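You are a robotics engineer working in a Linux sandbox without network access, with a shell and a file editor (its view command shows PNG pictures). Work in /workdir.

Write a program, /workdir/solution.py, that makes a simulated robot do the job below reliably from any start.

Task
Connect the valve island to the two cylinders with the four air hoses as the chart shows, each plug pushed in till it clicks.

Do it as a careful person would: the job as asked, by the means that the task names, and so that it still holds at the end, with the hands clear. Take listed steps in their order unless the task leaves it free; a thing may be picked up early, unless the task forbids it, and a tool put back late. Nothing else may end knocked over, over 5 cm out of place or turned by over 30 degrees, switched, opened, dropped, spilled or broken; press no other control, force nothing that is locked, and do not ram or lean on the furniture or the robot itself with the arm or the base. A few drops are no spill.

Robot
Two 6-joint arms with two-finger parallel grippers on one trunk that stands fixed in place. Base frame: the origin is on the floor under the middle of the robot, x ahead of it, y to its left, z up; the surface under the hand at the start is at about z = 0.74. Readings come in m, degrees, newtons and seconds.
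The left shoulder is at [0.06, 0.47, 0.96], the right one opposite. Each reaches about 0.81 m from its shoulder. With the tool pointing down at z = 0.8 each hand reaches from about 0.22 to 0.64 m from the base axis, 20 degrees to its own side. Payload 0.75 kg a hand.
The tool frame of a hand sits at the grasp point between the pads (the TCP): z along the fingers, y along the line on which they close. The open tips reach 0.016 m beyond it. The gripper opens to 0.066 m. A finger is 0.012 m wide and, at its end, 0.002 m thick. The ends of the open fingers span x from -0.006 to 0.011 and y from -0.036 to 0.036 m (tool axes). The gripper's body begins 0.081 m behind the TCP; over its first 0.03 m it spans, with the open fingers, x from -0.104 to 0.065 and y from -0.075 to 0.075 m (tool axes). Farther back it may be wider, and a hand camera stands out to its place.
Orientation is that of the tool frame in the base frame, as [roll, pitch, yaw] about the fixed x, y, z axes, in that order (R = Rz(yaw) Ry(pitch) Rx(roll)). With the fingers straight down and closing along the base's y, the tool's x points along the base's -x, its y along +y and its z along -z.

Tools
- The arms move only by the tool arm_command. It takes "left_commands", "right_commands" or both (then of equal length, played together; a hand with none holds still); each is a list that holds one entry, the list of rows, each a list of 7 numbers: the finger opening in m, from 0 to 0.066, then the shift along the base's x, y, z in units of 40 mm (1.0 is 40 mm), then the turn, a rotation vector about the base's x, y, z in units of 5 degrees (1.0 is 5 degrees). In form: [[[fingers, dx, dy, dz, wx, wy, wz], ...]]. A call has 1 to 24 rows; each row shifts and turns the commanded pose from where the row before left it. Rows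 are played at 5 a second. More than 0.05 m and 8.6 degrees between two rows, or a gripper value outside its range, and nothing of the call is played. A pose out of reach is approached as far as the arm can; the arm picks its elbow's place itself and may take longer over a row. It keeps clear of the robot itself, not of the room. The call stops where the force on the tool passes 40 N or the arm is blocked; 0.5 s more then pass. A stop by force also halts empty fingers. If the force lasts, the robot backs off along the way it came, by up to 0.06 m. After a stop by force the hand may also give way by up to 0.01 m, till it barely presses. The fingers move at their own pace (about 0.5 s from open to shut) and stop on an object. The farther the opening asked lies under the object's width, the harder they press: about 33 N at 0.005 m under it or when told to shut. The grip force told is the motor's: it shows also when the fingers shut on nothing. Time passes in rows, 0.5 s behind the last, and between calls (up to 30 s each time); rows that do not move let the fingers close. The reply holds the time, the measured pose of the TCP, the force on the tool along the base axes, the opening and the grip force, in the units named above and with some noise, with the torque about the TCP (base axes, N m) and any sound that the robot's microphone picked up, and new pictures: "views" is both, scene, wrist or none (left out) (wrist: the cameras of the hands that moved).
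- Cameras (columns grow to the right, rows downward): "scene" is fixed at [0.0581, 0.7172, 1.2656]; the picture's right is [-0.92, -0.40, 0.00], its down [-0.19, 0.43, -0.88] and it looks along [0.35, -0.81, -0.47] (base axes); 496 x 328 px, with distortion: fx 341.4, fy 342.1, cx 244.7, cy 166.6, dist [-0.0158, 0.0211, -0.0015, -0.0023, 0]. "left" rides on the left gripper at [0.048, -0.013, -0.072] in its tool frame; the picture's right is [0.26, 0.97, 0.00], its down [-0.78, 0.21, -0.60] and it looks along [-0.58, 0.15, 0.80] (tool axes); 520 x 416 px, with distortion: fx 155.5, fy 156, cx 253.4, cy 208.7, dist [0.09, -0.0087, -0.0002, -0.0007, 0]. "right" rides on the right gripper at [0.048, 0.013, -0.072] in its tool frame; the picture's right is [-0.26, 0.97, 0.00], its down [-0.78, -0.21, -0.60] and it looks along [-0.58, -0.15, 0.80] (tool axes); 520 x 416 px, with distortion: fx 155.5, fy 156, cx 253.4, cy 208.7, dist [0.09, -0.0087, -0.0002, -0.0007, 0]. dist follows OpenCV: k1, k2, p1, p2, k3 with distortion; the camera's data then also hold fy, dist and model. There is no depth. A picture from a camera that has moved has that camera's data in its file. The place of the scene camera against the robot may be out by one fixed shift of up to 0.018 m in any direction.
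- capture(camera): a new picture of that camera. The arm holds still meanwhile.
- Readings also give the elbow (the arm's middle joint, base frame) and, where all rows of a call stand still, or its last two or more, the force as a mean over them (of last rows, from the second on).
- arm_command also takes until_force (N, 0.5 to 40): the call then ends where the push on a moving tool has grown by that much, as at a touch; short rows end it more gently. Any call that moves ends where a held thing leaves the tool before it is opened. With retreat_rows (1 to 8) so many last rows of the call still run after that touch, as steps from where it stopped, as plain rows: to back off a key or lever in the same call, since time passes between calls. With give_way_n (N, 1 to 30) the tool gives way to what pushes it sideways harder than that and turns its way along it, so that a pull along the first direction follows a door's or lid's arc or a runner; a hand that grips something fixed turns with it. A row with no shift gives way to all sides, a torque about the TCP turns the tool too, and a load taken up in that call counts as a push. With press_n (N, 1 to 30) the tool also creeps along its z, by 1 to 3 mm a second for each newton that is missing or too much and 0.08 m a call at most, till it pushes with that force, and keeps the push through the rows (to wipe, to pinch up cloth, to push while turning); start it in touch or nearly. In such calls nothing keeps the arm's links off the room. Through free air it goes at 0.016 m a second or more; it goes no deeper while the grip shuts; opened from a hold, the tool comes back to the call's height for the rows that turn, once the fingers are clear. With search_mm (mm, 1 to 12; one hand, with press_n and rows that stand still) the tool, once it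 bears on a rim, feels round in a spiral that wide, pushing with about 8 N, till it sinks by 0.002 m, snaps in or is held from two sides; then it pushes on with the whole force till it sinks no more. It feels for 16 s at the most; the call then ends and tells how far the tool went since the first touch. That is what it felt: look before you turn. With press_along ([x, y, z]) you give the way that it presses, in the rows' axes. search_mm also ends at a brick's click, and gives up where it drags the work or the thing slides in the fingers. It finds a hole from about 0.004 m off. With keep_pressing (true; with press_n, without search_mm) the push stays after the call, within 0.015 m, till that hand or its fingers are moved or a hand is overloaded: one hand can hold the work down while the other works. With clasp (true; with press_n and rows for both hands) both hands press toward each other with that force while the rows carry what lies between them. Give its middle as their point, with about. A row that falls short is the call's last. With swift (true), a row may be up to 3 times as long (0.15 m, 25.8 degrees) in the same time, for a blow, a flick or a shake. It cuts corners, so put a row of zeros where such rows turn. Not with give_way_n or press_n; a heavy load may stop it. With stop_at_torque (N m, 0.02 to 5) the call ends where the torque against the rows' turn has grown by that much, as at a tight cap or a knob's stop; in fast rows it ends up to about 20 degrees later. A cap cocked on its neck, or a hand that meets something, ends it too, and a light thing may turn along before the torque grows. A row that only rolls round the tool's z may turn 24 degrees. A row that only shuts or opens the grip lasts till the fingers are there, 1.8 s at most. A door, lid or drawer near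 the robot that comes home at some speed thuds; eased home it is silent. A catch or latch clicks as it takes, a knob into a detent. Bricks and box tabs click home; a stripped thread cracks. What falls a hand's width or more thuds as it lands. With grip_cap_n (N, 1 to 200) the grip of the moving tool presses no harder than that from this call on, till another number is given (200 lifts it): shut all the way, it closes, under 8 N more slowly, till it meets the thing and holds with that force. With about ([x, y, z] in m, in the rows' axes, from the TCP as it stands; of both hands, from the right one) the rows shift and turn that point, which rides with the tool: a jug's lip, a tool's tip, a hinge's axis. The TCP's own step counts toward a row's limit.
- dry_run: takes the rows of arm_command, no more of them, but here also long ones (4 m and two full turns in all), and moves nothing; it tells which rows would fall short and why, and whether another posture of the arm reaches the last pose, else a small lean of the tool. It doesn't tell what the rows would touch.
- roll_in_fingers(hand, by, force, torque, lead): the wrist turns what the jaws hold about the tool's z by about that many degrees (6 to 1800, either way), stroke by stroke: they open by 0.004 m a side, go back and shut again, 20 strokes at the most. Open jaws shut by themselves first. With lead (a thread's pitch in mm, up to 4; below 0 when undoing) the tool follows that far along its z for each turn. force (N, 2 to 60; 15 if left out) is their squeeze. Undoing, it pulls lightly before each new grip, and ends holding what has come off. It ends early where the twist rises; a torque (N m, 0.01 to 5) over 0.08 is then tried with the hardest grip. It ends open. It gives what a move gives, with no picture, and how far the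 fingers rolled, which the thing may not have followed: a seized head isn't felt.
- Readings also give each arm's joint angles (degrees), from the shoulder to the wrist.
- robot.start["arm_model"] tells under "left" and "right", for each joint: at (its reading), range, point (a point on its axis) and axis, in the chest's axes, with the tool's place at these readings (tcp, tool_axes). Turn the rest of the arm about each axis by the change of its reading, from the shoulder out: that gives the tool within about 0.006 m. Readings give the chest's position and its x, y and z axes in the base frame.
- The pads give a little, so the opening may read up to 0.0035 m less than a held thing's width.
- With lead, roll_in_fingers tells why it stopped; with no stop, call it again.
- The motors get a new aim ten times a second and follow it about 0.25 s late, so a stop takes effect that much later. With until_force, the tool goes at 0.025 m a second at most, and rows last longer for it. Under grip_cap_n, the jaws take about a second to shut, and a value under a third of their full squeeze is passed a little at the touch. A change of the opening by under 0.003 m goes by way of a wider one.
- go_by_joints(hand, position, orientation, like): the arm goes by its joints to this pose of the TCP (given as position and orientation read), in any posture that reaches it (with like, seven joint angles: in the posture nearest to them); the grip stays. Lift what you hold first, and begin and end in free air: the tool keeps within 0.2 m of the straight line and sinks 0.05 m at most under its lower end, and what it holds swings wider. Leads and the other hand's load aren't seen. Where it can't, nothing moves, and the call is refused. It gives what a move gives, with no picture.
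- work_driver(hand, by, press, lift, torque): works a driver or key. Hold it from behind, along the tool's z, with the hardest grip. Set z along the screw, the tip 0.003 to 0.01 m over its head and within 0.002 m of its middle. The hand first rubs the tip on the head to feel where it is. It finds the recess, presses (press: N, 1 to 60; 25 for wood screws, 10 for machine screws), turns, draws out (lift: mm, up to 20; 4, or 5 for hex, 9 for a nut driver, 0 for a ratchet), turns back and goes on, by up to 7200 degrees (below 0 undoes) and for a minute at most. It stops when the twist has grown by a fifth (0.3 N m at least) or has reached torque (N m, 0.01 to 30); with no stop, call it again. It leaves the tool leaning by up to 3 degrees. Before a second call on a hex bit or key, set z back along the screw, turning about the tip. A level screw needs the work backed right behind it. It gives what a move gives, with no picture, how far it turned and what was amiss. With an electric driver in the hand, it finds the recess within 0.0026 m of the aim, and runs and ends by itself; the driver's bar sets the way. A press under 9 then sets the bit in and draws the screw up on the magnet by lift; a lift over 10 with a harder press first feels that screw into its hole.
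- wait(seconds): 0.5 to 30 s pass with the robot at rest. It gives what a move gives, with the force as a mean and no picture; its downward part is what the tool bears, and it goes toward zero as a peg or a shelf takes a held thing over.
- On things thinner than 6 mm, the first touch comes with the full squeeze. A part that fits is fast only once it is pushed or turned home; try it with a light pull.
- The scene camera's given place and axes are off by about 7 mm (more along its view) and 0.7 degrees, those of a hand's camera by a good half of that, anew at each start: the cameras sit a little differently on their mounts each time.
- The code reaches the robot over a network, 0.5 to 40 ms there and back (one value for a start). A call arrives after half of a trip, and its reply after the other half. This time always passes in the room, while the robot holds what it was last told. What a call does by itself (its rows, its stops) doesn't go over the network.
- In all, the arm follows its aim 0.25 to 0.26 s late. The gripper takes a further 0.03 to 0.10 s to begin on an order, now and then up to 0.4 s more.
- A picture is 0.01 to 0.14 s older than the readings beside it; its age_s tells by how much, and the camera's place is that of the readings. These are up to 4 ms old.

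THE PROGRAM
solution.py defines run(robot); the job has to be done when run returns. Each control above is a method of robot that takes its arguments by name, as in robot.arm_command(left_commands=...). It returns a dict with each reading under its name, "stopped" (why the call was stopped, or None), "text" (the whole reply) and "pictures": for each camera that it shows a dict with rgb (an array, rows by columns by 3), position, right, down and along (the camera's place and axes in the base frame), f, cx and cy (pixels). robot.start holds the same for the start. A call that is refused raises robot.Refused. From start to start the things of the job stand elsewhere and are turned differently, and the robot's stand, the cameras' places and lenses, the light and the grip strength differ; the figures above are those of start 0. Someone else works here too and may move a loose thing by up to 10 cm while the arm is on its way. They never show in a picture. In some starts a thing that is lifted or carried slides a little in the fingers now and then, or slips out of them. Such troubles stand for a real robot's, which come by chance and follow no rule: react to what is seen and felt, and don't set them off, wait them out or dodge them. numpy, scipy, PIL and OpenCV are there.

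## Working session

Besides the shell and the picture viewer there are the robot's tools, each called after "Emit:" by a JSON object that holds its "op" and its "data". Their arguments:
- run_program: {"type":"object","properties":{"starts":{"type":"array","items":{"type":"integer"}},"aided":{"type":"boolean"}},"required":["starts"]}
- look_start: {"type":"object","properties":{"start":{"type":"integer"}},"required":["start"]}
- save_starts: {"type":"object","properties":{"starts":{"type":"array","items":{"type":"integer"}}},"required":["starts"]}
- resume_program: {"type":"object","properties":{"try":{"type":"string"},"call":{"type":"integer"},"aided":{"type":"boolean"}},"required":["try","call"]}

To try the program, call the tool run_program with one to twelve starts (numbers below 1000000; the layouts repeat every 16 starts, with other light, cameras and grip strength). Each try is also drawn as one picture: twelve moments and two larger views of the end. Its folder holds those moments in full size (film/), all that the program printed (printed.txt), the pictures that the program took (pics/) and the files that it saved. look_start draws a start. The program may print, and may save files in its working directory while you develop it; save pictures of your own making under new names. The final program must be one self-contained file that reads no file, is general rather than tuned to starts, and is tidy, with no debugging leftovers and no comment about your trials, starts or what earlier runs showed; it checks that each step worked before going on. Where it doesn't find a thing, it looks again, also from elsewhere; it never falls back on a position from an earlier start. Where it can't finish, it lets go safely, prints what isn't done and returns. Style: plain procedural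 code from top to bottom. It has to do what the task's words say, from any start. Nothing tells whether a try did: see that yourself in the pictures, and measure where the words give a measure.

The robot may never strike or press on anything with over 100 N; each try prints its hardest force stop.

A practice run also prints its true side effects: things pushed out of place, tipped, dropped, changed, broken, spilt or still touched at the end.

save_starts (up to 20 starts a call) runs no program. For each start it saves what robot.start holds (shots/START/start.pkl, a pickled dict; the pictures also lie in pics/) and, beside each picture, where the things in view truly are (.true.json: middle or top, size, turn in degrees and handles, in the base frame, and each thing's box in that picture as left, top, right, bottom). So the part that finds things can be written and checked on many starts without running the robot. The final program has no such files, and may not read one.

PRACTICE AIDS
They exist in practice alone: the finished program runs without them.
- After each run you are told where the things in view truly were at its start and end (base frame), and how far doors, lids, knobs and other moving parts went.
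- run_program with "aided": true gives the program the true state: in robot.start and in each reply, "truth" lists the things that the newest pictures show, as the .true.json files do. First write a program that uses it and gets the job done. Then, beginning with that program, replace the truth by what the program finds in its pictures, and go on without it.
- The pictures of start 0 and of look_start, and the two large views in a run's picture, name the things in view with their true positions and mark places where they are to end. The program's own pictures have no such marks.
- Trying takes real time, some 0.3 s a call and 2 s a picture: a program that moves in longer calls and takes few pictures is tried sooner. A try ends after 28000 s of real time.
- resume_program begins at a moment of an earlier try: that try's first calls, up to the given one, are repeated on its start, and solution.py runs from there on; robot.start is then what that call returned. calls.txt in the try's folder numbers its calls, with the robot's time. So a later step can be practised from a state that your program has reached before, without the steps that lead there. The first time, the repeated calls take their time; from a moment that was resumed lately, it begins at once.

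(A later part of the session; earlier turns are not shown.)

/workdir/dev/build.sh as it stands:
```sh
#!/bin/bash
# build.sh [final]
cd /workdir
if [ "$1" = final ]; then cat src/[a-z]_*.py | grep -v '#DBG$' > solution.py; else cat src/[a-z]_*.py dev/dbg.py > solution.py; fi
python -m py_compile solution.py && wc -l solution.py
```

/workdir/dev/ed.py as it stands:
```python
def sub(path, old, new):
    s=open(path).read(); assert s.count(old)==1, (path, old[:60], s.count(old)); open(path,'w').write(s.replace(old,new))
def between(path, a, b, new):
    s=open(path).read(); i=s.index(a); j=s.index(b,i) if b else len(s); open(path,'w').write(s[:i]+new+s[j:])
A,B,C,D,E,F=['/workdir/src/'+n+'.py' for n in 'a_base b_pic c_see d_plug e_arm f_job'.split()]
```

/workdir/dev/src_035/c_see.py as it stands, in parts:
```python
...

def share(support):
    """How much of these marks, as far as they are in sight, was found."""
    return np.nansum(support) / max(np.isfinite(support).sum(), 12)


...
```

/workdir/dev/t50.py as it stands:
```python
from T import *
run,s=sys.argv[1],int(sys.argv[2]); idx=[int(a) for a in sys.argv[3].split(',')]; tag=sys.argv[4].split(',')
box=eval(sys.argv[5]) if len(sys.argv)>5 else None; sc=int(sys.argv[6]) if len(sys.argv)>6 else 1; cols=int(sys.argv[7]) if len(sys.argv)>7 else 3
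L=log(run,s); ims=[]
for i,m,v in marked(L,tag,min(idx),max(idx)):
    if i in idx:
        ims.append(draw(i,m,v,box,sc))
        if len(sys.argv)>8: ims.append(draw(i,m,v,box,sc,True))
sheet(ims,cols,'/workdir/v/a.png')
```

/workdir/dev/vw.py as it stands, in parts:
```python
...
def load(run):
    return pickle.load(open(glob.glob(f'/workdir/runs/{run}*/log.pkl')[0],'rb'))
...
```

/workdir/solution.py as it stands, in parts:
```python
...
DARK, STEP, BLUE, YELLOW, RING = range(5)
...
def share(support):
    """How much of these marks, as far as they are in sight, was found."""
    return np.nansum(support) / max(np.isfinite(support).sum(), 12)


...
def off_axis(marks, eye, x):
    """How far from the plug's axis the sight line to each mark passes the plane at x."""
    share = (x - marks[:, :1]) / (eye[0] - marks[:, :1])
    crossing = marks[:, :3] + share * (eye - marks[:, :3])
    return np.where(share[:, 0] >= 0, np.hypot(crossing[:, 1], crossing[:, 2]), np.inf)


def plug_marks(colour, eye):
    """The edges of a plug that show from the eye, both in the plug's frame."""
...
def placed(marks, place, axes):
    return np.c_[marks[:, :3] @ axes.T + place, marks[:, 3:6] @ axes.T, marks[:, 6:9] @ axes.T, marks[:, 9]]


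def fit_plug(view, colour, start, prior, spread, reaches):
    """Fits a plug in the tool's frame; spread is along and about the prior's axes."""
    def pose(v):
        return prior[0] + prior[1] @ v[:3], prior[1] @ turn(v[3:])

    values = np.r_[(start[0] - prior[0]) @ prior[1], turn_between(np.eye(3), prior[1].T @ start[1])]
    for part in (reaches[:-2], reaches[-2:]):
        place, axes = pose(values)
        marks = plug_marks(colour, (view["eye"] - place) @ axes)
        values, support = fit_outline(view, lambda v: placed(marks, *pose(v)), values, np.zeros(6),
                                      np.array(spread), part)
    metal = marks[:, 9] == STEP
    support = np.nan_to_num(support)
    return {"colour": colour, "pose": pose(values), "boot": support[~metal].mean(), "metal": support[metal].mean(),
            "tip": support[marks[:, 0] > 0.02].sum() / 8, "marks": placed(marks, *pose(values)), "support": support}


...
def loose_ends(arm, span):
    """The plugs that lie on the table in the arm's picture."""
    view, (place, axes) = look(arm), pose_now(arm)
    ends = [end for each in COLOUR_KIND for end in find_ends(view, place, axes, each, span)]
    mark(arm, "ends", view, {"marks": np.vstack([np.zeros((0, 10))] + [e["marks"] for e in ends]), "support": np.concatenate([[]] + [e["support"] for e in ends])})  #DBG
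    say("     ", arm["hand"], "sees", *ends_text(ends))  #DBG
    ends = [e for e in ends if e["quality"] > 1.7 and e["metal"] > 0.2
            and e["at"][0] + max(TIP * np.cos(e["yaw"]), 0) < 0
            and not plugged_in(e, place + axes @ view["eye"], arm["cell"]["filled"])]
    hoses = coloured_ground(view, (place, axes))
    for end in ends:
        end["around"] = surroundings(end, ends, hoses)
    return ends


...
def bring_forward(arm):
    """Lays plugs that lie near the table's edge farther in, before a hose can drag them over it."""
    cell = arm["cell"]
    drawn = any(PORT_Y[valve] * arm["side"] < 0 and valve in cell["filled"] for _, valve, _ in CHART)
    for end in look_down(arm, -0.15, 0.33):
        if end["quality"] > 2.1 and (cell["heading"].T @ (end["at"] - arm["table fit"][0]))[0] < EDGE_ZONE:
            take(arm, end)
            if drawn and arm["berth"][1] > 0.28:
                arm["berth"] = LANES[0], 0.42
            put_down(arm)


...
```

```bash
cd /workdir; python - <<'E'
import numpy as np
np.set_printoptions(suppress=True,linewidth=200,precision=1,threshold=100000)
R=np.load('/workdir/dev/qstat.npy')
side=np.where(R[:,3]>0,1,-1)
ok=(R[:,5]<-10)&(side*(R[:,6]+120*np.sin(np.radians(R[:,7])))>0)&(R[:,9]<=0.2)
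true=R[:,10]<30
for t in (1,0):
    q=R[ok&(true==t),8]
    print('  ',t,{float(k):int(v) for k,v in zip(*np.unique(q[q>1.4],return_counts=True))})
print(R[ok&(R[:,8]>1.85)][:,[0,1,2,3,4,5,6,7,8,9,10]])
E
cd dev; python t50.py 035 199 7,257,267 ends "None" 1 3 bare
```

```text
   1 {1.5: 6, 1.6: 7, 1.7: 5, 1.8: 15, 1.9: 22, 2.0: 47, 2.1: 33, 2.2: 9}
   0 {1.5: 102, 1.6: 85, 1.7: 63, 1.8: 45, 1.9: 33, 2.0: 16, 2.1: 6}
[[  27.    32.     3.     0.     0.8 -214.  -279.   -93.     2.     0.2   10.8]
 [  27.    32.    54.     1.     0.9 -138.   325.   -49.     1.9    0.2   24.6]
 [  27.    32.    55.     1.     0.8 -149.   160.   -28.     1.9    0.2   35. ]
 [  27.    32.   389.     0.     0.9 -190.  -439.  -101.     2.1    0.2   13.4]
 [  27.    32.   390.     0.     0.8 -166.  -395.    57.     2.     0.2   51.4]
 [  27.    35.    80.     0.     0.9 -174.  -403.    80.     1.9    0.1   36. ]
 [  27.    39.    83.     0.     0.9 -172.  -399.    82.     2.     0.2   38.1]
 [  27.    39.    96.     0.     0.8 -153.  -203.    54.     2.     0.2   32.6]
 [  27.    39.   207.     0.     0.9 -160.  -233.   -98.     2.1    0.2    3.2]
 [  27.    40.    27.     1.     0.9  -97.   253.  -109.     1.9    0.2   45.9]
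 [  27.    40.   183.     0.     0.8  -54.  -236.   129.     1.9    0.1   27.5]
 [  27.    40.   218.     0.     0.9  -15.     3.   -16.     1.9    0.2  259. ]
 [  27.    41.   158.     0.     0.8  -78.  -152.   -86.     2.2    0.2    3.6]
 [  27.    41.   171.     0.     0.8  -78.  -153.   -85.     2.1    0.2    3.2]
 [  27.    41.   186.     0.     0.8  -79.  -152.   -85.     2.1    0.2    4.5]
 [  27.    41.   223.     0.     1.  -157.  -141.  -110.     2.     0.2   17.8]
 [  27.    41.   249.     0.     0.8  -54.  -239.   127.     2.     0.2   32.2]
 [  27.    41.   489.     1.     0.9 -180.    76.   118.     1.9    0.2  324.4]
 [  27.    42.     3.     0.     0.9 -211.  -242.  -106.     2.1    0.2    8.6]
 [  27.    42.   229.     0.     0.8  -99.  -148.   -82.     2.     0.2    4.5]
 [  27.    42.   242.     0.     0.8  -99.  -148.   -82.     2.     0.2    4.5]
 [  27.    42.   254.     1.     1.  -184.   419.   -88.     1.9    0.2   21.3]
 [  27.    42.   259.     0.     0.8  -99.  -148.   -81.     2.1    0.2    4.5]
 [  27.    42.   313.     0.     0.9  -36.   -25.  -155.     1.9    0.1  220.3]
 [  27.    42.   362.     1.     1.  -112.   203.   118.     2.1    0.2   30.9]
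 [  27.    42.   547.     0.     0.9 -126.  -411.   -82.     2.1    0.2    3.6]
 [  27.    42.   600.     0.     0.9  -35.   -28.  -145.     1.9    0.1  391.6]
 [  27.    44.     4.     0.     0.8  -87.  -337.   134.     1.9    0.2   36.6]
 [  27.    44.   193.     1.     0.9 -102.   184.    52.     2.1    0.2    6.4]
 [  27.    44.   289.     0.     0.9  -76.  -260.   132.     1.9    0.2   33.8]
 [  27.    44.   325.     0.     0.8  -59.  -288.   -72.     2.2    0.2    2. ]
 [  27.    44.   389.     1.     0.8 -134.   386.    75.     2.     0.2    4.1]
 [  27.    44.   389.     1.     0.8 -160.   349.  -143.     1.9    0.1   26.9]
 [  27.    45.     6.     0.     0.9  -98.  -305.   130.     1.9    0.1   28.2]
 [  27.    45.    84.     0.     0.9 -179.  -420.    80.     2.     0.1   21.6]
 [  27.    45.   138.     0.     0.8  -95.  -169.   110.     1.9    0.1   32.8]
 [  27.    45.   259.     1.     0.8 -184.   421.   -74.     2.     0.2   21.2]
 [  27.    46.     5.     0.     0.9 -183.  -312.   -90.     2.1    0.2    4.5]
 [  27.    46.   220.     0.     0.9 -186.  -398.   -72.     2.     0.2    4.5]
 [  27.    46.   360.     0.     1.  -131.  -323.  -101.     2.1    0.2    6.4]
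 [  27.    46.   386.     0.     0.9 -179.  -398.   -80.     1.9    0.2   11.4]
 [  27.    46.   387.     1.     1.   -63.   198.    57.     2.1    0.2   50.6]
 [  27.    47.    89.     0.     1.  -136.   -51.   -86.     1.9    0.2  122.1]
 [  27.    47.   160.     0.     1.  -190.  -355.    68.     2.     0.2   24.8]
 [  27.    47.   162.     0.     0.8  -37.   -77.   -57.     2.     0.1    7.1]
 [  27.    47.   175.     0.     0.9  -37.   -78.   -53.     2.1    0.2    7.3]
 [  27.    47.   188.     0.     0.8  -36.   -73.   -56.     2.     0.2    6.7]
 [  27.    47.   251.     0.     0.8  -50.  -137.   -83.     2.     0.2    5.1]
 [  27.    47.   262.     1.     0.9 -161.   394.  -108.     2.     0.2   48.1]
 [  27.    47.   266.     0.     0.8  -51.  -137.   -86.     2.     0.1    5.4]
 [  27.    47.   278.     0.     0.9 -186.  -352.    60.     2.     0.2   25.1]
 [  27.    47.   281.     0.     0.8  -51.  -137.   -87.     2.     0.1    5.4]
 [  27.    47.   292.     1.     1.  -213.   186.    74.     2.1    0.2   45.2]
 [  27.    47.   297.     0.     0.8  -50.  -137.   -84.     2.     0.2    5.1]
 [  28.    41.    30.     1.     0.9  -93.   248.  -123.     2.     0.2   43.8]
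 [  28.    41.    91.     0.     0.8 -133.  -173.   -84.     1.9    0.2    3. ]
 [  28.    41.   191.     0.     0.8 -125.  -309.    99.     2.     0.2   41.1]
 [  28.    42.    83.     0.     0.9 -164.  -410.    79.     1.9    0.1   33. ]
 [  28.    42.   115.     0.     1.  -184.  -162.   -78.     1.9    0.2   11.2]
 [  28.    42.   168.     0.     0.8 -148.  -174.   -84.     2.     0.2    3. ]
 [  28.    42.   298.     1.     0.9 -127.    21.   126.     1.9    0.1  170.5]
 [  28.    42.   442.     0.     0.9 -172.  -428.   -83.     2.1    0.2    5.7]
 [  28.    46.     5.     0.     0.9 -181.  -311.   -85.     2.1    0.2    6.1]
 [  28.    46.    14.     0.     0.9 -185.  -310.   -93.     2.1    0.2    2. ]
 [  28.    46.   107.     0.     0.9 -169.  -410.    80.     1.9    0.1   30.1]
 [  28.    46.   259.     0.     0.9  -18.   -45.  -150.     1.9    0.1  278. ]
 [  28.    46.   260.     0.     0.8 -181.  -395.   -77.     2.     0.2    4.1]
 [  28.    46.   272.     1.     0.9 -175.   456.    87.     2.     0.2   15.3]
 [  28.    46.   382.     0.     0.9 -130.  -430.   -88.     2.1    0.2    5.1]
 [  28.    46.   509.     0.     1.  -125.  -403.   -98.     2.2    0.2   11.4]
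 [  28.    46.   570.     0.     0.9 -124.  -388.   -83.     2.2    0.2    9.1]
 [  28.    46.   570.     0.     0.9  -17.   -47.  -144.     1.9    0.1  169.4]
 [  28.    47.     4.     0.     0.9  -11.  -109.   -46.     1.9    0.2   26.9]
 [  28.    48.   310.     0.     0.8 -159.  -375.    71.     2.     0.1   40.6]
 [  28.    56.   139.     0.     0.8 -145.  -223.    50.     1.9    0.2   25.5]
 [  28.    60.   520.     1.     0.9 -148.    75.    46.     1.9    0.2  308.2]
 [  28.    61.    31.     1.     0.8 -108.   240.   -92.     2.     0.2   29.3]
 [  28.    61.    92.     0.     0.9 -173.  -414.    82.     2.     0.1   24.7]
 [  28.    61.   140.     1.     0.9  -28.     6.    90.     2.     0.2  215.5]
 [  28.    61.   202.     0.     1.  -122.   -46.   -80.     1.9    0.2  264.4]
 [  28.    61.   204.     0.     0.9 -104.   -14.   -59.     1.9    0.2  285. ]
 [  28.    61.   343.     0.     0.8 -188.  -374.   -60.     1.9    0.1    6.4]
 [  29.    42.    65.     0.     1.  -171.  -438.   -89.     2.     0.2    6.7]
 [  29.    46.    29.     0.     0.9 -175.  -364.   -85.     2.     0.2    7.3]
 [  29.    46.    38.     0.     0.9 -176.  -364.   -84.     2.1    0.2    6.3]
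 [  29.    46.   135.     0.     0.9 -169.  -443.   -72.     1.9    0.1    5.8]
 [  29.    46.   285.     0.     0.8 -183.  -399.   -84.     2.     0.2    2. ]
 [  29.    46.   286.     0.     0.8  -96.  -311.   -82.     2.2    0.2    4. ]
 [  29.    58.     5.     0.     0.9 -149.  -314.   -90.     2.1    0.2    5.8]
 [  29.    58.    81.     0.     0.9 -183.  -403.   -85.     2.1    0.2    2.8]
 [  29.    58.    93.     0.     0.9  -52.  -144.   174.     1.9    0.2   31.8]
 [  29.    58.    94.     1.     1.  -102.   210.   110.     2.1    0.2   36.9]
 [  29.    58.    95.     1.     1.   -57.   -98.   124.     1.9    0.2   73.5]
 [  29.    58.   195.     0.     0.9 -191.  -392.   -87.     2.     0.2    2.2]
 [  29.    62.   232.     0.     0.8 -182.  -367.    62.     2.     0.2   32.3]
 [  29.    64.   177.     1.     0.9  -22.    22.   149.     2.     0.2  211.5]
 [  29.    64.   179.     1.     1.   -47.   241.    91.     1.9    0.2    9. ]
 [  29.    64.   221.     0.     0.9 -165.  -393.    75.     1.9    0.2   37.1]
 [  29.    64.   283.     0.     0.8 -175.  -397.    57.     2.1    0.2   33.7]
 [  29.    72.    29.     1.     0.9 -101.   249.  -110.     1.9    0.2   50.7]
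 [  29.    72.   132.     0.     0.8 -144.  -223.    52.     2.     0.2   25.9]
 [  29.    76.     4.     0.     0.8  -90.  -336.   133.     2.     0.2   38.4]
 [  29.    77.    68.     1.     0.8  -73.   344.  -117.     1.9    0.2   38.9]
 [  29.    77.    81.     0.     0.9 -176.  -417.    82.     2.     0.2   20.9]
 [  29.    77.   190.     0.     0.9  -82.   -17.   -44.     1.9    0.1  287.1]
 [  29.    78.    84.     0.     0.9 -178.  -415.    78.     1.9    0.2   24.1]
 [  29.    78.   242.     0.     0.8 -183.  -361.    71.     2.     0.2   38.3]
 [  35.   109.    30.     1.     0.8 -110.   246.  -113.     2.     0.2   23.1]
 [  35.   109.   229.     0.     0.9  -97.   -13.   -45.     1.9    0.1  285.1]
 [  35.   111.     4.     0.     0.9 -162.  -358.   -83.     2.     0.2   25.8]
 [  35.   111.     5.     0.     0.9 -175.  -358.   -90.     1.9    0.2   17. ]
 [  35.   111.    19.     1.     1.  -117.   152.    77.     1.9    0.2   24.4]
 [  35.   111.    68.     1.     1.  -207.   199.    75.     2.1    0.1   26.2]
 [  35.   111.    69.     1.     0.9 -254.   361.    92.     1.9    0.2   25.1]
 [  35.   111.   135.     0.     0.8 -151.  -165.   -93.     2.1    0.2    5.8]
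 [  35.   111.   186.     1.     1.   -32.  -112.    78.     2.     0.2   25.2]
 [  35.   111.   190.     1.     0.9 -184.   427.    76.     1.9    0.2   22.4]
 [  35.   118.    86.     0.     0.9 -166.  -406.    85.     1.9    0.1   34. ]
 [  35.   118.   166.     0.     0.9 -184.  -377.   -63.     2.1    0.2    3.2]
 [  35.   118.   215.     0.     0.9 -186.  -375.   -63.     2.2    0.2    3. ]
 [  35.   147.   209.     0.     0.8 -203.  -314.    81.     1.9    0.2   44. ]
 [  35.   173.    68.     1.     0.9  -74.   348.  -126.     2.     0.2   35.8]
 [  35.   173.    69.     1.     0.8  -69.   346.  -116.     1.9    0.2   35.5]
 [  35.   173.    83.     0.     0.9 -181.  -412.    81.     1.9    0.1   27.9]
 [  35.   173.    98.     0.     0.8 -100.  -160.    97.     1.9    0.1   25.3]
 [  35.   173.   195.     0.     0.9  -28.   -55.  -144.     1.9    0.2  245.3]
 [  35.   173.   210.     1.     0.9  -16.    -4.    30.     1.9    0.2  288.3]
 [  35.   173.   326.     0.     0.8 -197.  -378.   -60.     2.2    0.2    8.1]
 [  35.   175.     4.     0.     0.9 -164.  -359.   -90.     2.1    0.2   23.6]
 [  35.   175.     5.     0.     0.9 -176.  -359.   -93.     2.     0.2   15.7]
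 [  35.   175.     5.     0.     0.9 -123.  -203.  -100.     2.1    0.2   12.1]
 [  35.   175.     6.     0.     0.8 -128.  -207.  -101.     2.1    0.2    7. ]
 [  35.   175.    73.     0.     1.  -192.  -429.  -103.     2.1    0.2   21.5]
 [  35.   175.   131.     0.     0.8 -148.  -159.   -82.     2.1    0.2    5. ]
 [  35.   175.   142.     0.     0.9 -198.  -418.   -93.     2.     0.2   14.9]
 [  35.   175.   145.     0.     0.9 -148.  -158.   -82.     2.1    0.2    6. ]
 [  35.   175.   146.     0.     0.8 -150.  -163.   -87.     2.1    0.2    2.2]
 [  35.   175.   169.     0.     0.8 -151.  -161.   -91.     2.1    0.2    5.7]
 [  35.   175.   170.     0.     0.8 -148.  -163.   -82.     2.1    0.2    2.2]
 [  35.   175.   196.     0.     0.9 -192.  -419.   -92.     2.     0.2   20.1]
 [  35.   175.   202.     0.     0.9 -151.  -160.   -91.     2.     0.2    6.4]
 [  35.   175.   203.     0.     0.8 -151.  -163.   -91.     2.     0.2    4.5]
 [  35.   177.   160.     0.     0.9 -196.  -315.    82.     1.9    0.1   45.5]
 [  35.   191.    28.     0.     0.9  -14.  -114.   -59.     1.9    0.2   22.7]
 [  35.   191.    93.     1.     1.  -219.   193.   101.     2.     0.1   38.3]
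 [  35.   191.   116.     1.     1.  -214.   194.    74.     2.1    0.2   30.1]
 [  35.   191.   211.     1.     0.9 -180.   423.    74.     2.     0.2   25.3]
 [  35.   199.     5.     0.     1.   -90.  -334.   -84.     2.     0.2    7.3]
 [  35.   199.     7.     0.     0.8 -225.  -155.   -91.     2.     0.1    1.4]
 [  35.   199.    15.     0.     1.  -157.  -234.   -95.     2.     0.2    6. ]
 [  35.   199.    17.     0.     1.  -225.  -153.  -101.     2.2    0.2    3.2]
 [  35.   199.    18.     0.     0.8  -48.  -256.   -94.     2.     0.2    9.8]
 [  35.   199.    18.     0.     0.8 -225.  -155.   -90.     2.     0.1    1.4]
 [  35.   199.    27.     0.     0.8  -47.  -256.   -92.     2.     0.2    8.9]
 [  35.   199.    28.     0.     0.8 -229.  -158.  -100.     2.1    0.2    3.6]
 [  35.   199.   129.     0.     0.9 -172.  -395.    82.     2.     0.1   44. ]
 [  35.   199.   143.     0.     0.9  -86.  -298.    72.     1.9    0.2   43.4]
 [  35.   199.   202.     0.     0.9 -180.  -396.   -79.     1.9    0.2    9.2]
 [  35.   199.   220.     0.     0.8 -110.  -164.   -89.     2.2    0.2    1. ]
 [  35.   199.   254.     1.     1.  -177.   450.   104.     2.     0.2   24.1]
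 [  35.   199.   257.     0.     0.8 -160.  -234.   -85.     2.1    0.2    3. ]
 [  35.   199.   267.     0.     0.9 -159.  -233.   -81.     2.     0.1    4.1]
 [  35.   199.   276.     0.     0.9 -162.  -233.   -91.     2.     0.2    1.4]
 [  35.   199.   277.     0.     0.8 -164.  -236.   -94.     2.1    0.2    2.2]
 [  35.    58.   131.     0.     0.8 -149.  -176.   -85.     2.     0.2    3.2]
 [  35.    58.   483.     0.     0.9 -209.  -381.   -63.     2.     0.2    3.2]]
```

View /workdir/v/a.png

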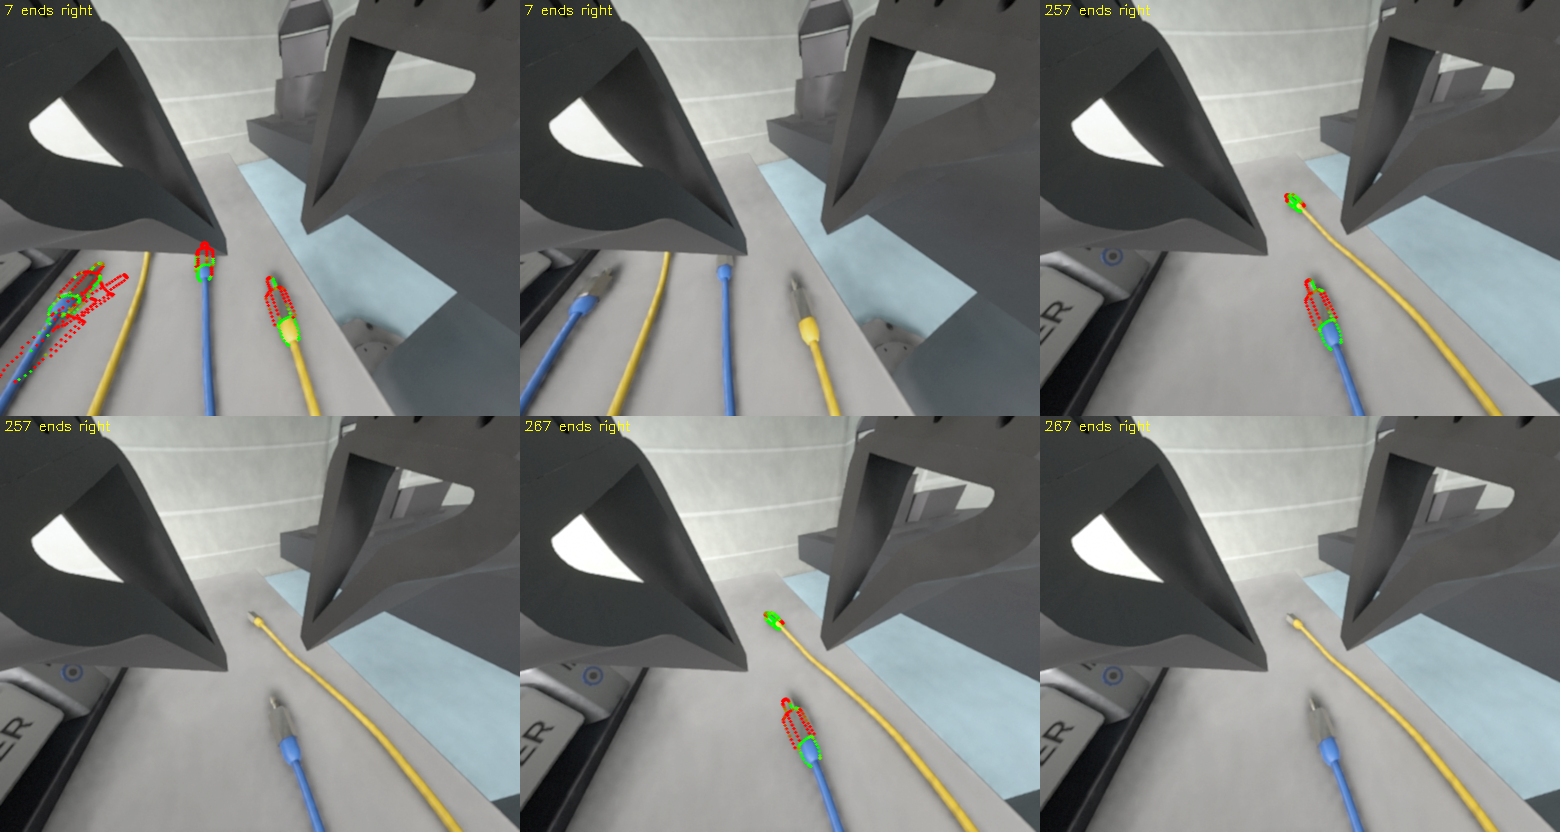

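```bash
cd /workdir; cat > dev/latch.py <<'E'
# latch.py run starts: depth of the plugged-in plugs over time
import sys,pickle,numpy as np
for s in sys.argv[2].split(','):
    L=pickle.load(open(f'/workdir/runs/{sys.argv[1]}_start{s}/log.pkl','rb'))
    H={}
    for i,r in enumerate(L):
        if not r.get('pictures') or not r.get('truth'): continue
        for t in r['truth']:
            c=t['centre']
            if t['name']=='hose plug' and abs(c[2]-0.788)<0.003 and (0.448<c[0]<0.46 or 0.498<c[0]<0.51):
                h=H.setdefault(round(c[1]*200)*5,[]); v=(round(c[0]*1000),round(c[2]*1000),round(t['tilt']))
                if not h or h[-1][1]!=v: h.append((i,v))
    for k,h in sorted(H.items()): print(s,k,' '.join('%d:%d/%d/%d'%(i,*v) for i,v in h[-8:]))
E
python dev/latch.py 035 58,199; cat runs/035_start58/printed.txt | tail -5
```

```text
58 -280 532:505/788/89
58 -130 432:505/788/91
58 -15 252:505/788/91
58 25 169:505/788/91 217:505/788/90 387:505/788/91
58 75 68:505/788/91
58 115 341:503/788/89 406:503/788/90
58 230 387:505/788/89 402:505/788/90
199 -280 501:505/788/90
199 -130 465:505/787/92 522:505/788/92 531:505/788/91
199 -15 253:505/788/90
199 25 186:505/788/89 232:505/788/90
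199 75 87:505/788/90
199 115 337:505/788/90
199 230 373:505/788/89 522:505/788/90
Setback: the plug slipped out of the fingers
Setback: the plug slipped out of the fingers
All eight plugs have clicked in.
calls 578 real 1561 s
```

```bash
cd /workdir; grep "^\[3[123][0-9]\]" runs/035_start58/trace.txt | grep -v "lower" | cut -c1-160 | tail -22; python - <<'E'
import pickle,re,glob
L=pickle.load(open('/workdir/runs/035_start58/log.pkl','rb'))
for i in (333,334,335,336): print(i,L[i]['text'][:900].replace('\n',' | '),'\n')
E
python - <<'E'
import re,glob
out=[]
for f in sorted(glob.glob('/workdir/runs/035_start*/trace.txt')+glob.glob('/workdir/runs/029_start*/trace.txt')):
    t=open(f).read().split('\n'); s=re.search(r'(\d+_start\d+)',f)[1]; row=[]
    for i,l in enumerate(t):
        if 'held' in l and 'reach' in l: reach=float(l.split()[-1]); boot=False
        if ' boot [' in l: boot=True
        if ' push ' in l: d=float(re.search(r'\[ *(\S+)',l.split('push')[1])[1]); seat=None
        if ' seat ' in l: seat=float(re.search(r'\[ *(\S+)',l.split('seat')[1])[1])
        if 'RESULT' in l: row.append('%.0f%s:%.1f/%s'%(reach,'b'*boot,d,seat))
    print(s,' '.join(row))
E
```

```text
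[317]   down [-1.8  1.4 -0.4] F[ 4 -5  1] seen z 4.7 dip 2
[318]   grasped [-0.1 -0.  10.3] off [-1.4  1.2 -0.2] 0.0167
[321] left held [1.3 0.2 9.6] tilt 13.0 yaw -0.4 roll 1 boot 0.88 metal 0.79 tip 1.34 w 16.7 reach 11.6
[321]  try 1A 0 -0.3 error [0. 0. 0.] roll -0
[322]   rig [0.7 0.3 0.1] [-0.1 -0.2  0.3] edge 0.923 ring 0.96 all 107
[324]     creep [-0.7 -0.1 -0.6]
[325]     creep [ 0.1 -0.1 -0.7]
[325]   rig [-0.2 -0.3  0.4] [ 0.1 -0.3 -0. ] edge 0.937 ring 0.947 all 97
[325]   seen [-8.  -0.3 -0.5] TRUE [508.   49.   -0.6] yaw 0 pitch 1
[326]     creep [-0.3 -0.3  0.4]
[327]     creep [ 0.7 -0.   0.2]
[328]     creep [-0.5 -0.5 -0.1]
[329]     creep [-1.1  0.3  0.1]
[330]    push 5 [ 2.5  0.2 -0.1] F[-11   5   0] 0.0167 False
[331]    push 8 [ 5.6  0.1 -0.1] F[-12   4  -1] 0.0167 False
[332]    push 12 [ 7.5  0.1 -0.2] F[-16   3  -1] 0.0167 False
[333]    push 15 [ 8.  -0.1 -0.5] F[-22   4   0] 0.0167 False
[334]    push 18 [12.1  0.2  0.5] F[-31   9  -1] 0.0167 True
[335]    seat [12.2  0.2  0.6] F[-30  11   2]
[336] RESULT 1A
333 time_s: 520.5 | left_position: [0.5028, 0.1134, 0.7989] | left_orientation: [176.5, 13.7, 176.9] | left_contact_force: [-22.4, 4.4, 0.1] | left_moment: [0.16, 0.25, 0.05] | left_grip_width: 0.0167 | left_gripper_force: 23.0 | left_joint angles: [42.8, 48.5, 0.0, 65.3, -13.4, 58.4, 46.3] | left_elbow: [0.254, 0.2899, 1.114] | right_position: [0.385, -0.3364, 0.8847] | right_orientation: [179.5, 14.2, 85.8] | right_contact_force: [0.5, 0.3, -0.2] | right_moment: [0.02, -0.05, 0.01] | right_grip_width: 0.0257 | right_gripper_force: 0.1 | right_joint angles: [29.2, 12.3, 0.0, 110.4, -13.3, 65.4, 129.7] | right_elbow: [0.167, -0.4101, 1.2399] | left joints allow a turn about the tool's z of: [220.0, -130.0] | chest position: [-0.0004, 0.0001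, 0.9598] | chest axes: [[1.0, 0.0, 0.0003], [0.0, 1.0, 0.0], [-0.0003, 0.0, 1.0]] 

334 time_s: 521.8 | left_position: [0.5069, 0.1134, 0.7998] | left_orientation: [176.8, 14.0, 177.7] | left_contact_force: [-30.9, 9.3, -1.4] | left_moment: [-0.52, -0.42, 0.06] | left_grip_width: 0.0167 | left_gripper_force: 23.0 | left_joint angles: [42.6, 48.9, 0.0, 64.4, -13.4, 58.7, 46.9] | left_elbow: [0.2551, 0.2911, 1.112] | right_position: [0.385, -0.3364, 0.8847] | right_orientation: [179.5, 14.2, 85.8] | right_contact_force: [0.4, 1.1, -0.6] | right_moment: [0.04, -0.05, 0.02] | right_grip_width: 0.0257 | right_gripper_force: 0.0 | right_joint angles: [29.2, 12.3, 0.0, 110.4, -13.3, 65.4, 129.7] | right_elbow: [0.167, -0.4101, 1.2399] | left joints allow a turn about the tool's z of: [220.0, -130.0] | chest position: [-0.0005, 0.0001, 0.9598] | chest axes: [[1.0, 0.0, 0.0005], [0.0, 1.0, 0.0], [-0.0005, 0.0, 1.0]] | heard: snap 

335 time_s: 522.9 | left_position: [0.507, 0.1134, 0.7999] | left_orientation: [176.8, 14.0, 177.7] | left_contact_force: [-30.4, 10.6, 1.5] | left_moment: [-0.8, -0.8, -0.01] | left_grip_width: 0.0167 | left_gripper_force: 22.7 | left_joint angles: [42.6, 49.0, 0.0, 64.3, -13.4, 58.8, 46.8] | left_elbow: [0.255, 0.29, 1.112] | right_position: [0.385, -0.3364, 0.8848] | right_orientation: [179.5, 14.2, 85.8] | right_contact_force: [0.0, -0.4, 0.1] | right_moment: [0.02, 0.0, -0.01] | right_grip_width: 0.0257 | right_gripper_force: 0.0 | right_joint angles: [29.2, 12.3, 0.0, 110.4, -13.3, 65.4, 129.7] | right_elbow: [0.167, -0.4101, 1.2399] | left joints allow a turn about the tool's z of: [220.0, -130.0] | chest position: [-0.0006, 0.0002, 0.9598] | chest axes: [[1.0, 0.0, 0.0006], [0.0, 1.0, -0.0001], [-0.0006, 0.0001, 1.0]] 

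336 time_s: 525.6 | left_position: [0.5067, 0.1138, 0.8003] | left_orientation: [176.7, 13.8, 177.8] | left_contact_force: [-5.8, 4.7, 1.4] | left_moment: [-0.05, -0.71, -0.05] | left_grip_width: 0.0167 | left_gripper_force: 23.5 | left_joint angles: [42.5, 48.9, 0.0, 64.2, -13.3, 59.1, 46.7] | left_elbow: [0.2561, 0.291, 1.1122] | right_position: [0.385, -0.3364, 0.8848] | right_orientation: [179.5, 14.2, 85.8] | right_contact_force: [0.7, 0.1, -1.0] | right_moment: [0.0, 0.02, 0.0] | right_grip_width: 0.0257 | right_gripper_force: 0.1 | right_joint angles: [29.2, 12.3, 0.0, 110.4, -13.3, 65.4, 129.7] | right_elbow: [0.167, -0.4101, 1.2399] | left joints allow a turn about the tool's z of: [220.0, -120.0] | chest position: [-0.0003, 0.0002, 0.9598] | chest axes: [[1.0, 0.0, 0.0002], [0.0, 1.0, -0.0001], [-0.0002, 0.0001, 1.0]] 

029_start42 16:12.6/12.9 15:13.5/13.5 17:12.4/12.5 11:12.3/13.0 16:12.3/13.6 18:15.5/15.6 18:13.2/13.2 12:15.2/15.3
029_start46 17b:13.0/13.3 18b:11.8/11.9 13b:13.3/13.5 20b:13.5/13.8 19b:14.4/14.5 10b:13.2/14.1 14b:10.2/11.3 17b:14.1/14.2
029_start58 
029_start62 12b:13.2/13.2 14:13.6/15.1 16:13.8/14.1 21:15.4/15.6 16:14.0/15.1 14:15.7/15.8 14b:12.2/12.3 17:15.7/16.2
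029_start63 15:12.6/12.8 16:13.4/13.5 16:13.5/14.0 16:12.5/12.7 14:13.4/14.0 16:13.9/14.3 17:12.8/13.0 17:11.7/12.9
029_start64 15:13.8/14.0 13:13.0/13.0 14:14.5/14.4 16:13.4/13.8 15:12.4/13.3 18:14.0/14.1 15:12.4/13.7 14:14.0/14.1
029_start72 16:13.9/14.0 14:14.1/14.1 17:12.4/12.4 21:13.6/13.8 14:13.3/13.4 15:12.8/13.0 18:13.8/13.9 11b:10.2/10.3
029_start76 19:13.5/13.7 18:12.1/12.9 18:11.8/12.0 10b:10.7/11.0 17:13.6/13.8 16:13.4/13.8 13:13.2/13.4 17:14.2/14.7
029_start77 16:13.2/13.1 15:12.6/12.9 15:13.4/14.0 16b:10.4/11.5 16:12.2/13.6 9b:12.4/12.4 16:13.1/13.2 16:14.5/14.7
029_start78 18:13.3/13.5 15:14.0/14.1 16:13.3/13.5 16:13.9/14.0 18:13.3/13.6 15:14.0/14.2 15:11.1/12.4 19:15.4/15.3
035_start109 14b:11.0/12.0 15b:15.1/10.4 16:13.1/14.1 16:12.9/13.2 17:14.0/14.8 16:16.1/18.0 20:14.3/15.0 11b:10.2/12.0
035_start111 15:14.5/14.7 23:15.7/15.9 19b:13.4/13.8 17:14.9/18.0 18:14.0/15.3 18:15.2/15.2 13:16.3/16.4 18:15.9/17.0
035_start118 12:14.6/14.8 15:16.2/16.3 18b:12.9/13.0 15:12.1/13.0 13b:13.7/13.8 16b:13.2/13.6 20:13.4/13.9 16:16.3/18.2
035_start147 17:13.1/13.2 17:13.4/13.4 18:13.6/14.4 18:13.1/13.3 16:14.6/14.7 15:16.0/16.0 17:13.7/13.8 18:13.9/14.2
035_start173 15:13.5/13.5 16:13.5/13.6 18:12.9/13.1 17:13.7/13.7 15:13.1/13.5 13:14.0/14.1 19:12.8/14.2 17:13.5/13.7
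035_start175 15:11.6/11.8 22:13.0/13.4
035_start177 17:13.4/13.5 19:12.1/12.3 19:13.4/13.4 16:13.4/14.3 14:14.4/14.8 11:13.3/13.3 18:15.5/15.8 15:15.1/15.3
035_start191 18:12.6/12.6 19:11.9/13.1 15:13.2/14.3 17:12.5/13.7 20:13.0/13.2 17:13.7/13.7 16:13.4/13.5 17:12.7/13.0
035_start199 13:12.6/13.7 18b:10.4/10.6 15:14.2/14.6 15:13.3/14.6 17:14.8/15.1 11:11.7/12.2 20:13.0/14.3 16:14.3/14.6
035_start58 14:14.9/15.0 19:14.8/15.1 17:12.7/13.1 12:12.1/12.2 9b:15.1/15.1 14b:13.0/13.7 15b:11.3/12.5 13b:13.7/14.6
```

```bash
cd /workdir; for r in 027 028 029 035; do python dev/latch.py $r $(ls runs | grep ^${r}_ | sed 's/.*start//' | paste -sd,) | awk -v r=$r '{n=split($NF,a,"[:/]"); if (a[2]%50!=5) print r,$0; c++} END{print c}'; done; python - <<'E'
import pickle
L=pickle.load(open('/workdir/runs/035_start58/log.pkl','rb'))
for i in (341,342,343,406):
    print(i,[t for t in L[i]['truth'] if t['name']=='hose plug' and t['centre'][2]>0.78])
E
```

```text
027 41 -15 282:504/788/91
027 45 -380 434:504/788/90
59
028 46 -75 91:454/788/89 331:454/788/90
028 56 25 172:454/788/89 216:454/788/90
52
029 42 115 404:504/788/89 457:504/788/90
63
035 109 15 314:504/787/92
035 111 25 76:454/788/90 181:454/788/91 269:454/787/91 270:454/787/92
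035 118 -25 163:454/788/89 186:454/788/90
035 118 25 100:454/788/89 163:454/788/90
035 58 115 341:503/788/89 406:503/788/90
65
341 [{'name': 'hose plug', 'centre': [0.503, 0.116, 0.788], 'size': [0.018, 0.016, 0.048], 'yaw': -90.0, 'tilt': 89, 'foot_top_z': [0.78, 0.796]}, {'name': 'hose plug', 'centre': [0.505, -0.016, 0.788], 'size': [0.018, 0.016, 0.048], 'yaw': -90.0, 'tilt': 91, 'foot_top_z': [0.777, 0.798]}, {'name': 'hose plug', 'centre': [0.505, 0.024, 0.788], 'size': [0.018, 0.016, 0.048], 'yaw': -89.0, 'tilt': 90, 'foot_top_z': [0.777, 0.799]}, {'name': 'hose plug', 'centre': [0.505, 0.076, 0.788], 'size': [0.018, 0.016, 0.048], 'yaw': -90.0, 'tilt': 91, 'foot_top_z': [0.78, 0.796]}]
342 [{'name': 'hose plug', 'centre': [0.503, 0.116, 0.788], 'size': [0.018, 0.016, 0.048], 'yaw': -90.0, 'tilt': 89, 'foot_top_z': [0.78, 0.796]}]
343 [{'name': 'hose plug', 'centre': [0.503, 0.116, 0.788], 'size': [0.018, 0.016, 0.048], 'yaw': -90.0, 'tilt': 89, 'foot_top_z': [0.78, 0.796]}]
406 [{'name': 'hose plug', 'centre': [0.503, 0.116, 0.788], 'size': [0.018, 0.016, 0.048], 'yaw': -90.0, 'tilt': 90, 'foot_top_z': [0.78, 0.796]}, {'name': 'hose plug', 'centre': [0.483, -0.131, 0.788], 'size': [0.018, 0.016, 0.048], 'yaw': -89.0, 'tilt': 91, 'foot_top_z': [0.779, 0.797]}, {'name': 'hose plug', 'centre': [0.505, -0.016, 0.788], 'size': [0.018, 0.016, 0.048], 'yaw': -90.0, 'tilt': 91, 'foot_top_z': [0.777, 0.798]}, {'name': 'hose plug', 'centre': [0.505, 0.23, 0.788], 'size': [0.018, 0.016, 0.048], 'yaw': -91.0, 'tilt': 90, 'foot_top_z': [0.777, 0.8]}, {'name': 'hose plug', 'centre': [0.505, 0.024, 0.788], 'size': [0.018, 0.016, 0.048], 'yaw': -89.0, 'tilt': 91, 'foot_top_z': [0.777, 0.799]}, {'name': 'hose plug', 'centre': [0.505, 0.076, 0.788], 'size': [0.018, 0.016, 0.048],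 'yaw': -90.0, 'tilt': 91, 'foot_top_z': [0.78, 0.796]}]
```

```bash
cd /workdir; python - <<'E'
exec(open('/workdir/dev/ed.py').read())
sub(F,'''    ends = [e for e in ends if e["quality"] > 1.7 and e["metal"] > 0.2
''','''    ends = [e for e in ends if e["quality"] > (1.7 if e["metal"] > 0.2 else 1.95)
''')
sub(F,'''if end["quality"] > 2.1 and (cell["heading"].T''','''if end["quality"] > 1.8 and (cell["heading"].T''')
sub(D,'''    metal = marks[:, 9] == STEP
    support = np.nan_to_num(support)
    return {"colour": colour, "pose": pose(values), "boot": support[~metal].mean(), "metal": support[metal].mean(),
            "tip": support[marks[:, 0] > 0.02].sum() / 8, "marks": placed(marks, *pose(values)), "support": support}
''','''    metal, support = marks[:, 9] == STEP, np.nan_to_num(support)
    return {"colour": colour, "pose": pose(values), "boot": share(support[~metal]),
            "marks": placed(marks, *pose(values)), "support": support,  #DBG
            "metal": share(support[metal]), "tip": support[marks[:, 0] > 0.02].sum() / 8}
''')
sub(D,'''    share = (x - marks[:, :1]) / (eye[0] - marks[:, :1])
    crossing = marks[:, :3] + share * (eye - marks[:, :3])
    return np.where(share[:, 0] >= 0,''','''    part = (x - marks[:, :1]) / (eye[0] - marks[:, :1])
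    crossing = marks[:, :3] + part * (eye - marks[:, :3])
    return np.where(part[:, 0] >= 0,''')
E
dev/build.sh; python - <<'E'
import sys; sys.path.insert(0,'/workdir')
import solution as S, numpy as np
for eye in ([-0.06,0,0.07],[0,0,0.2],[0.1,0.02,0.15],[0.15,0,0.1],[-0.15,0,0.1],[0.2,0,0.03]):
    m=S.plug_marks('blue',np.array(eye)); print(eye,(m[:,9]==S.STEP).sum(),(m[:,9]!=S.STEP).sum())
E
```

```text
1367 solution.py
[-0.06, 0, 0.07] 61 28
[0, 0, 0.2] 71 16
[0.1, 0.02, 0.15] 71 12
[0.15, 0, 0.1] 71 6
[-0.15, 0, 0.1] 55 28
[0.2, 0, 0.03] 24 0
```

```bash
cd /workdir; python - <<'E'
exec(open('/workdir/dev/ed.py').read())
sub(D,'''    metal, support = marks[:, 9] == STEP, np.nan_to_num(support)
    return {"colour": colour, "pose": pose(values), "boot": share(support[~metal]),
            "marks": placed(marks, *pose(values)), "support": support,  #DBG
            "metal": share(support[metal]), "tip": support[marks[:, 0] > 0.02].sum() / 8}
''','''    metal, support = marks[:, 9] == STEP, np.nan_to_num(support)
    return {"colour": colour, "pose": pose(values), "boot": share(support[~metal], 1),
            "marks": placed(marks, *pose(values)), "support": support,  #DBG
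            "metal": share(support[metal]), "tip": support[marks[:, 0] > 0.02].sum() / 8}
''')
sub(C,'''def share(support):
    """How much of these marks, as far as they are in sight, was found."""
    return np.nansum(support) / max(np.isfinite(support).sum(), 12)
''','''def share(support, fewest=12):
    """How much of these marks, as far as they are in sight, was found."""
    return np.nansum(support) / max(np.isfinite(support).sum(), fewest)
''')
E
dev/build.sh; python -c "
for s in (208,217,226,235,244,253,262,271,280,289,298,303): print(s,s%16,end='; ')"
```

```text
1367 solution.py
208 0; 217 9; 226 2; 235 11; 244 4; 253 13; 262 6; 271 15; 280 8; 289 1; 298 10; 303 15; 
```

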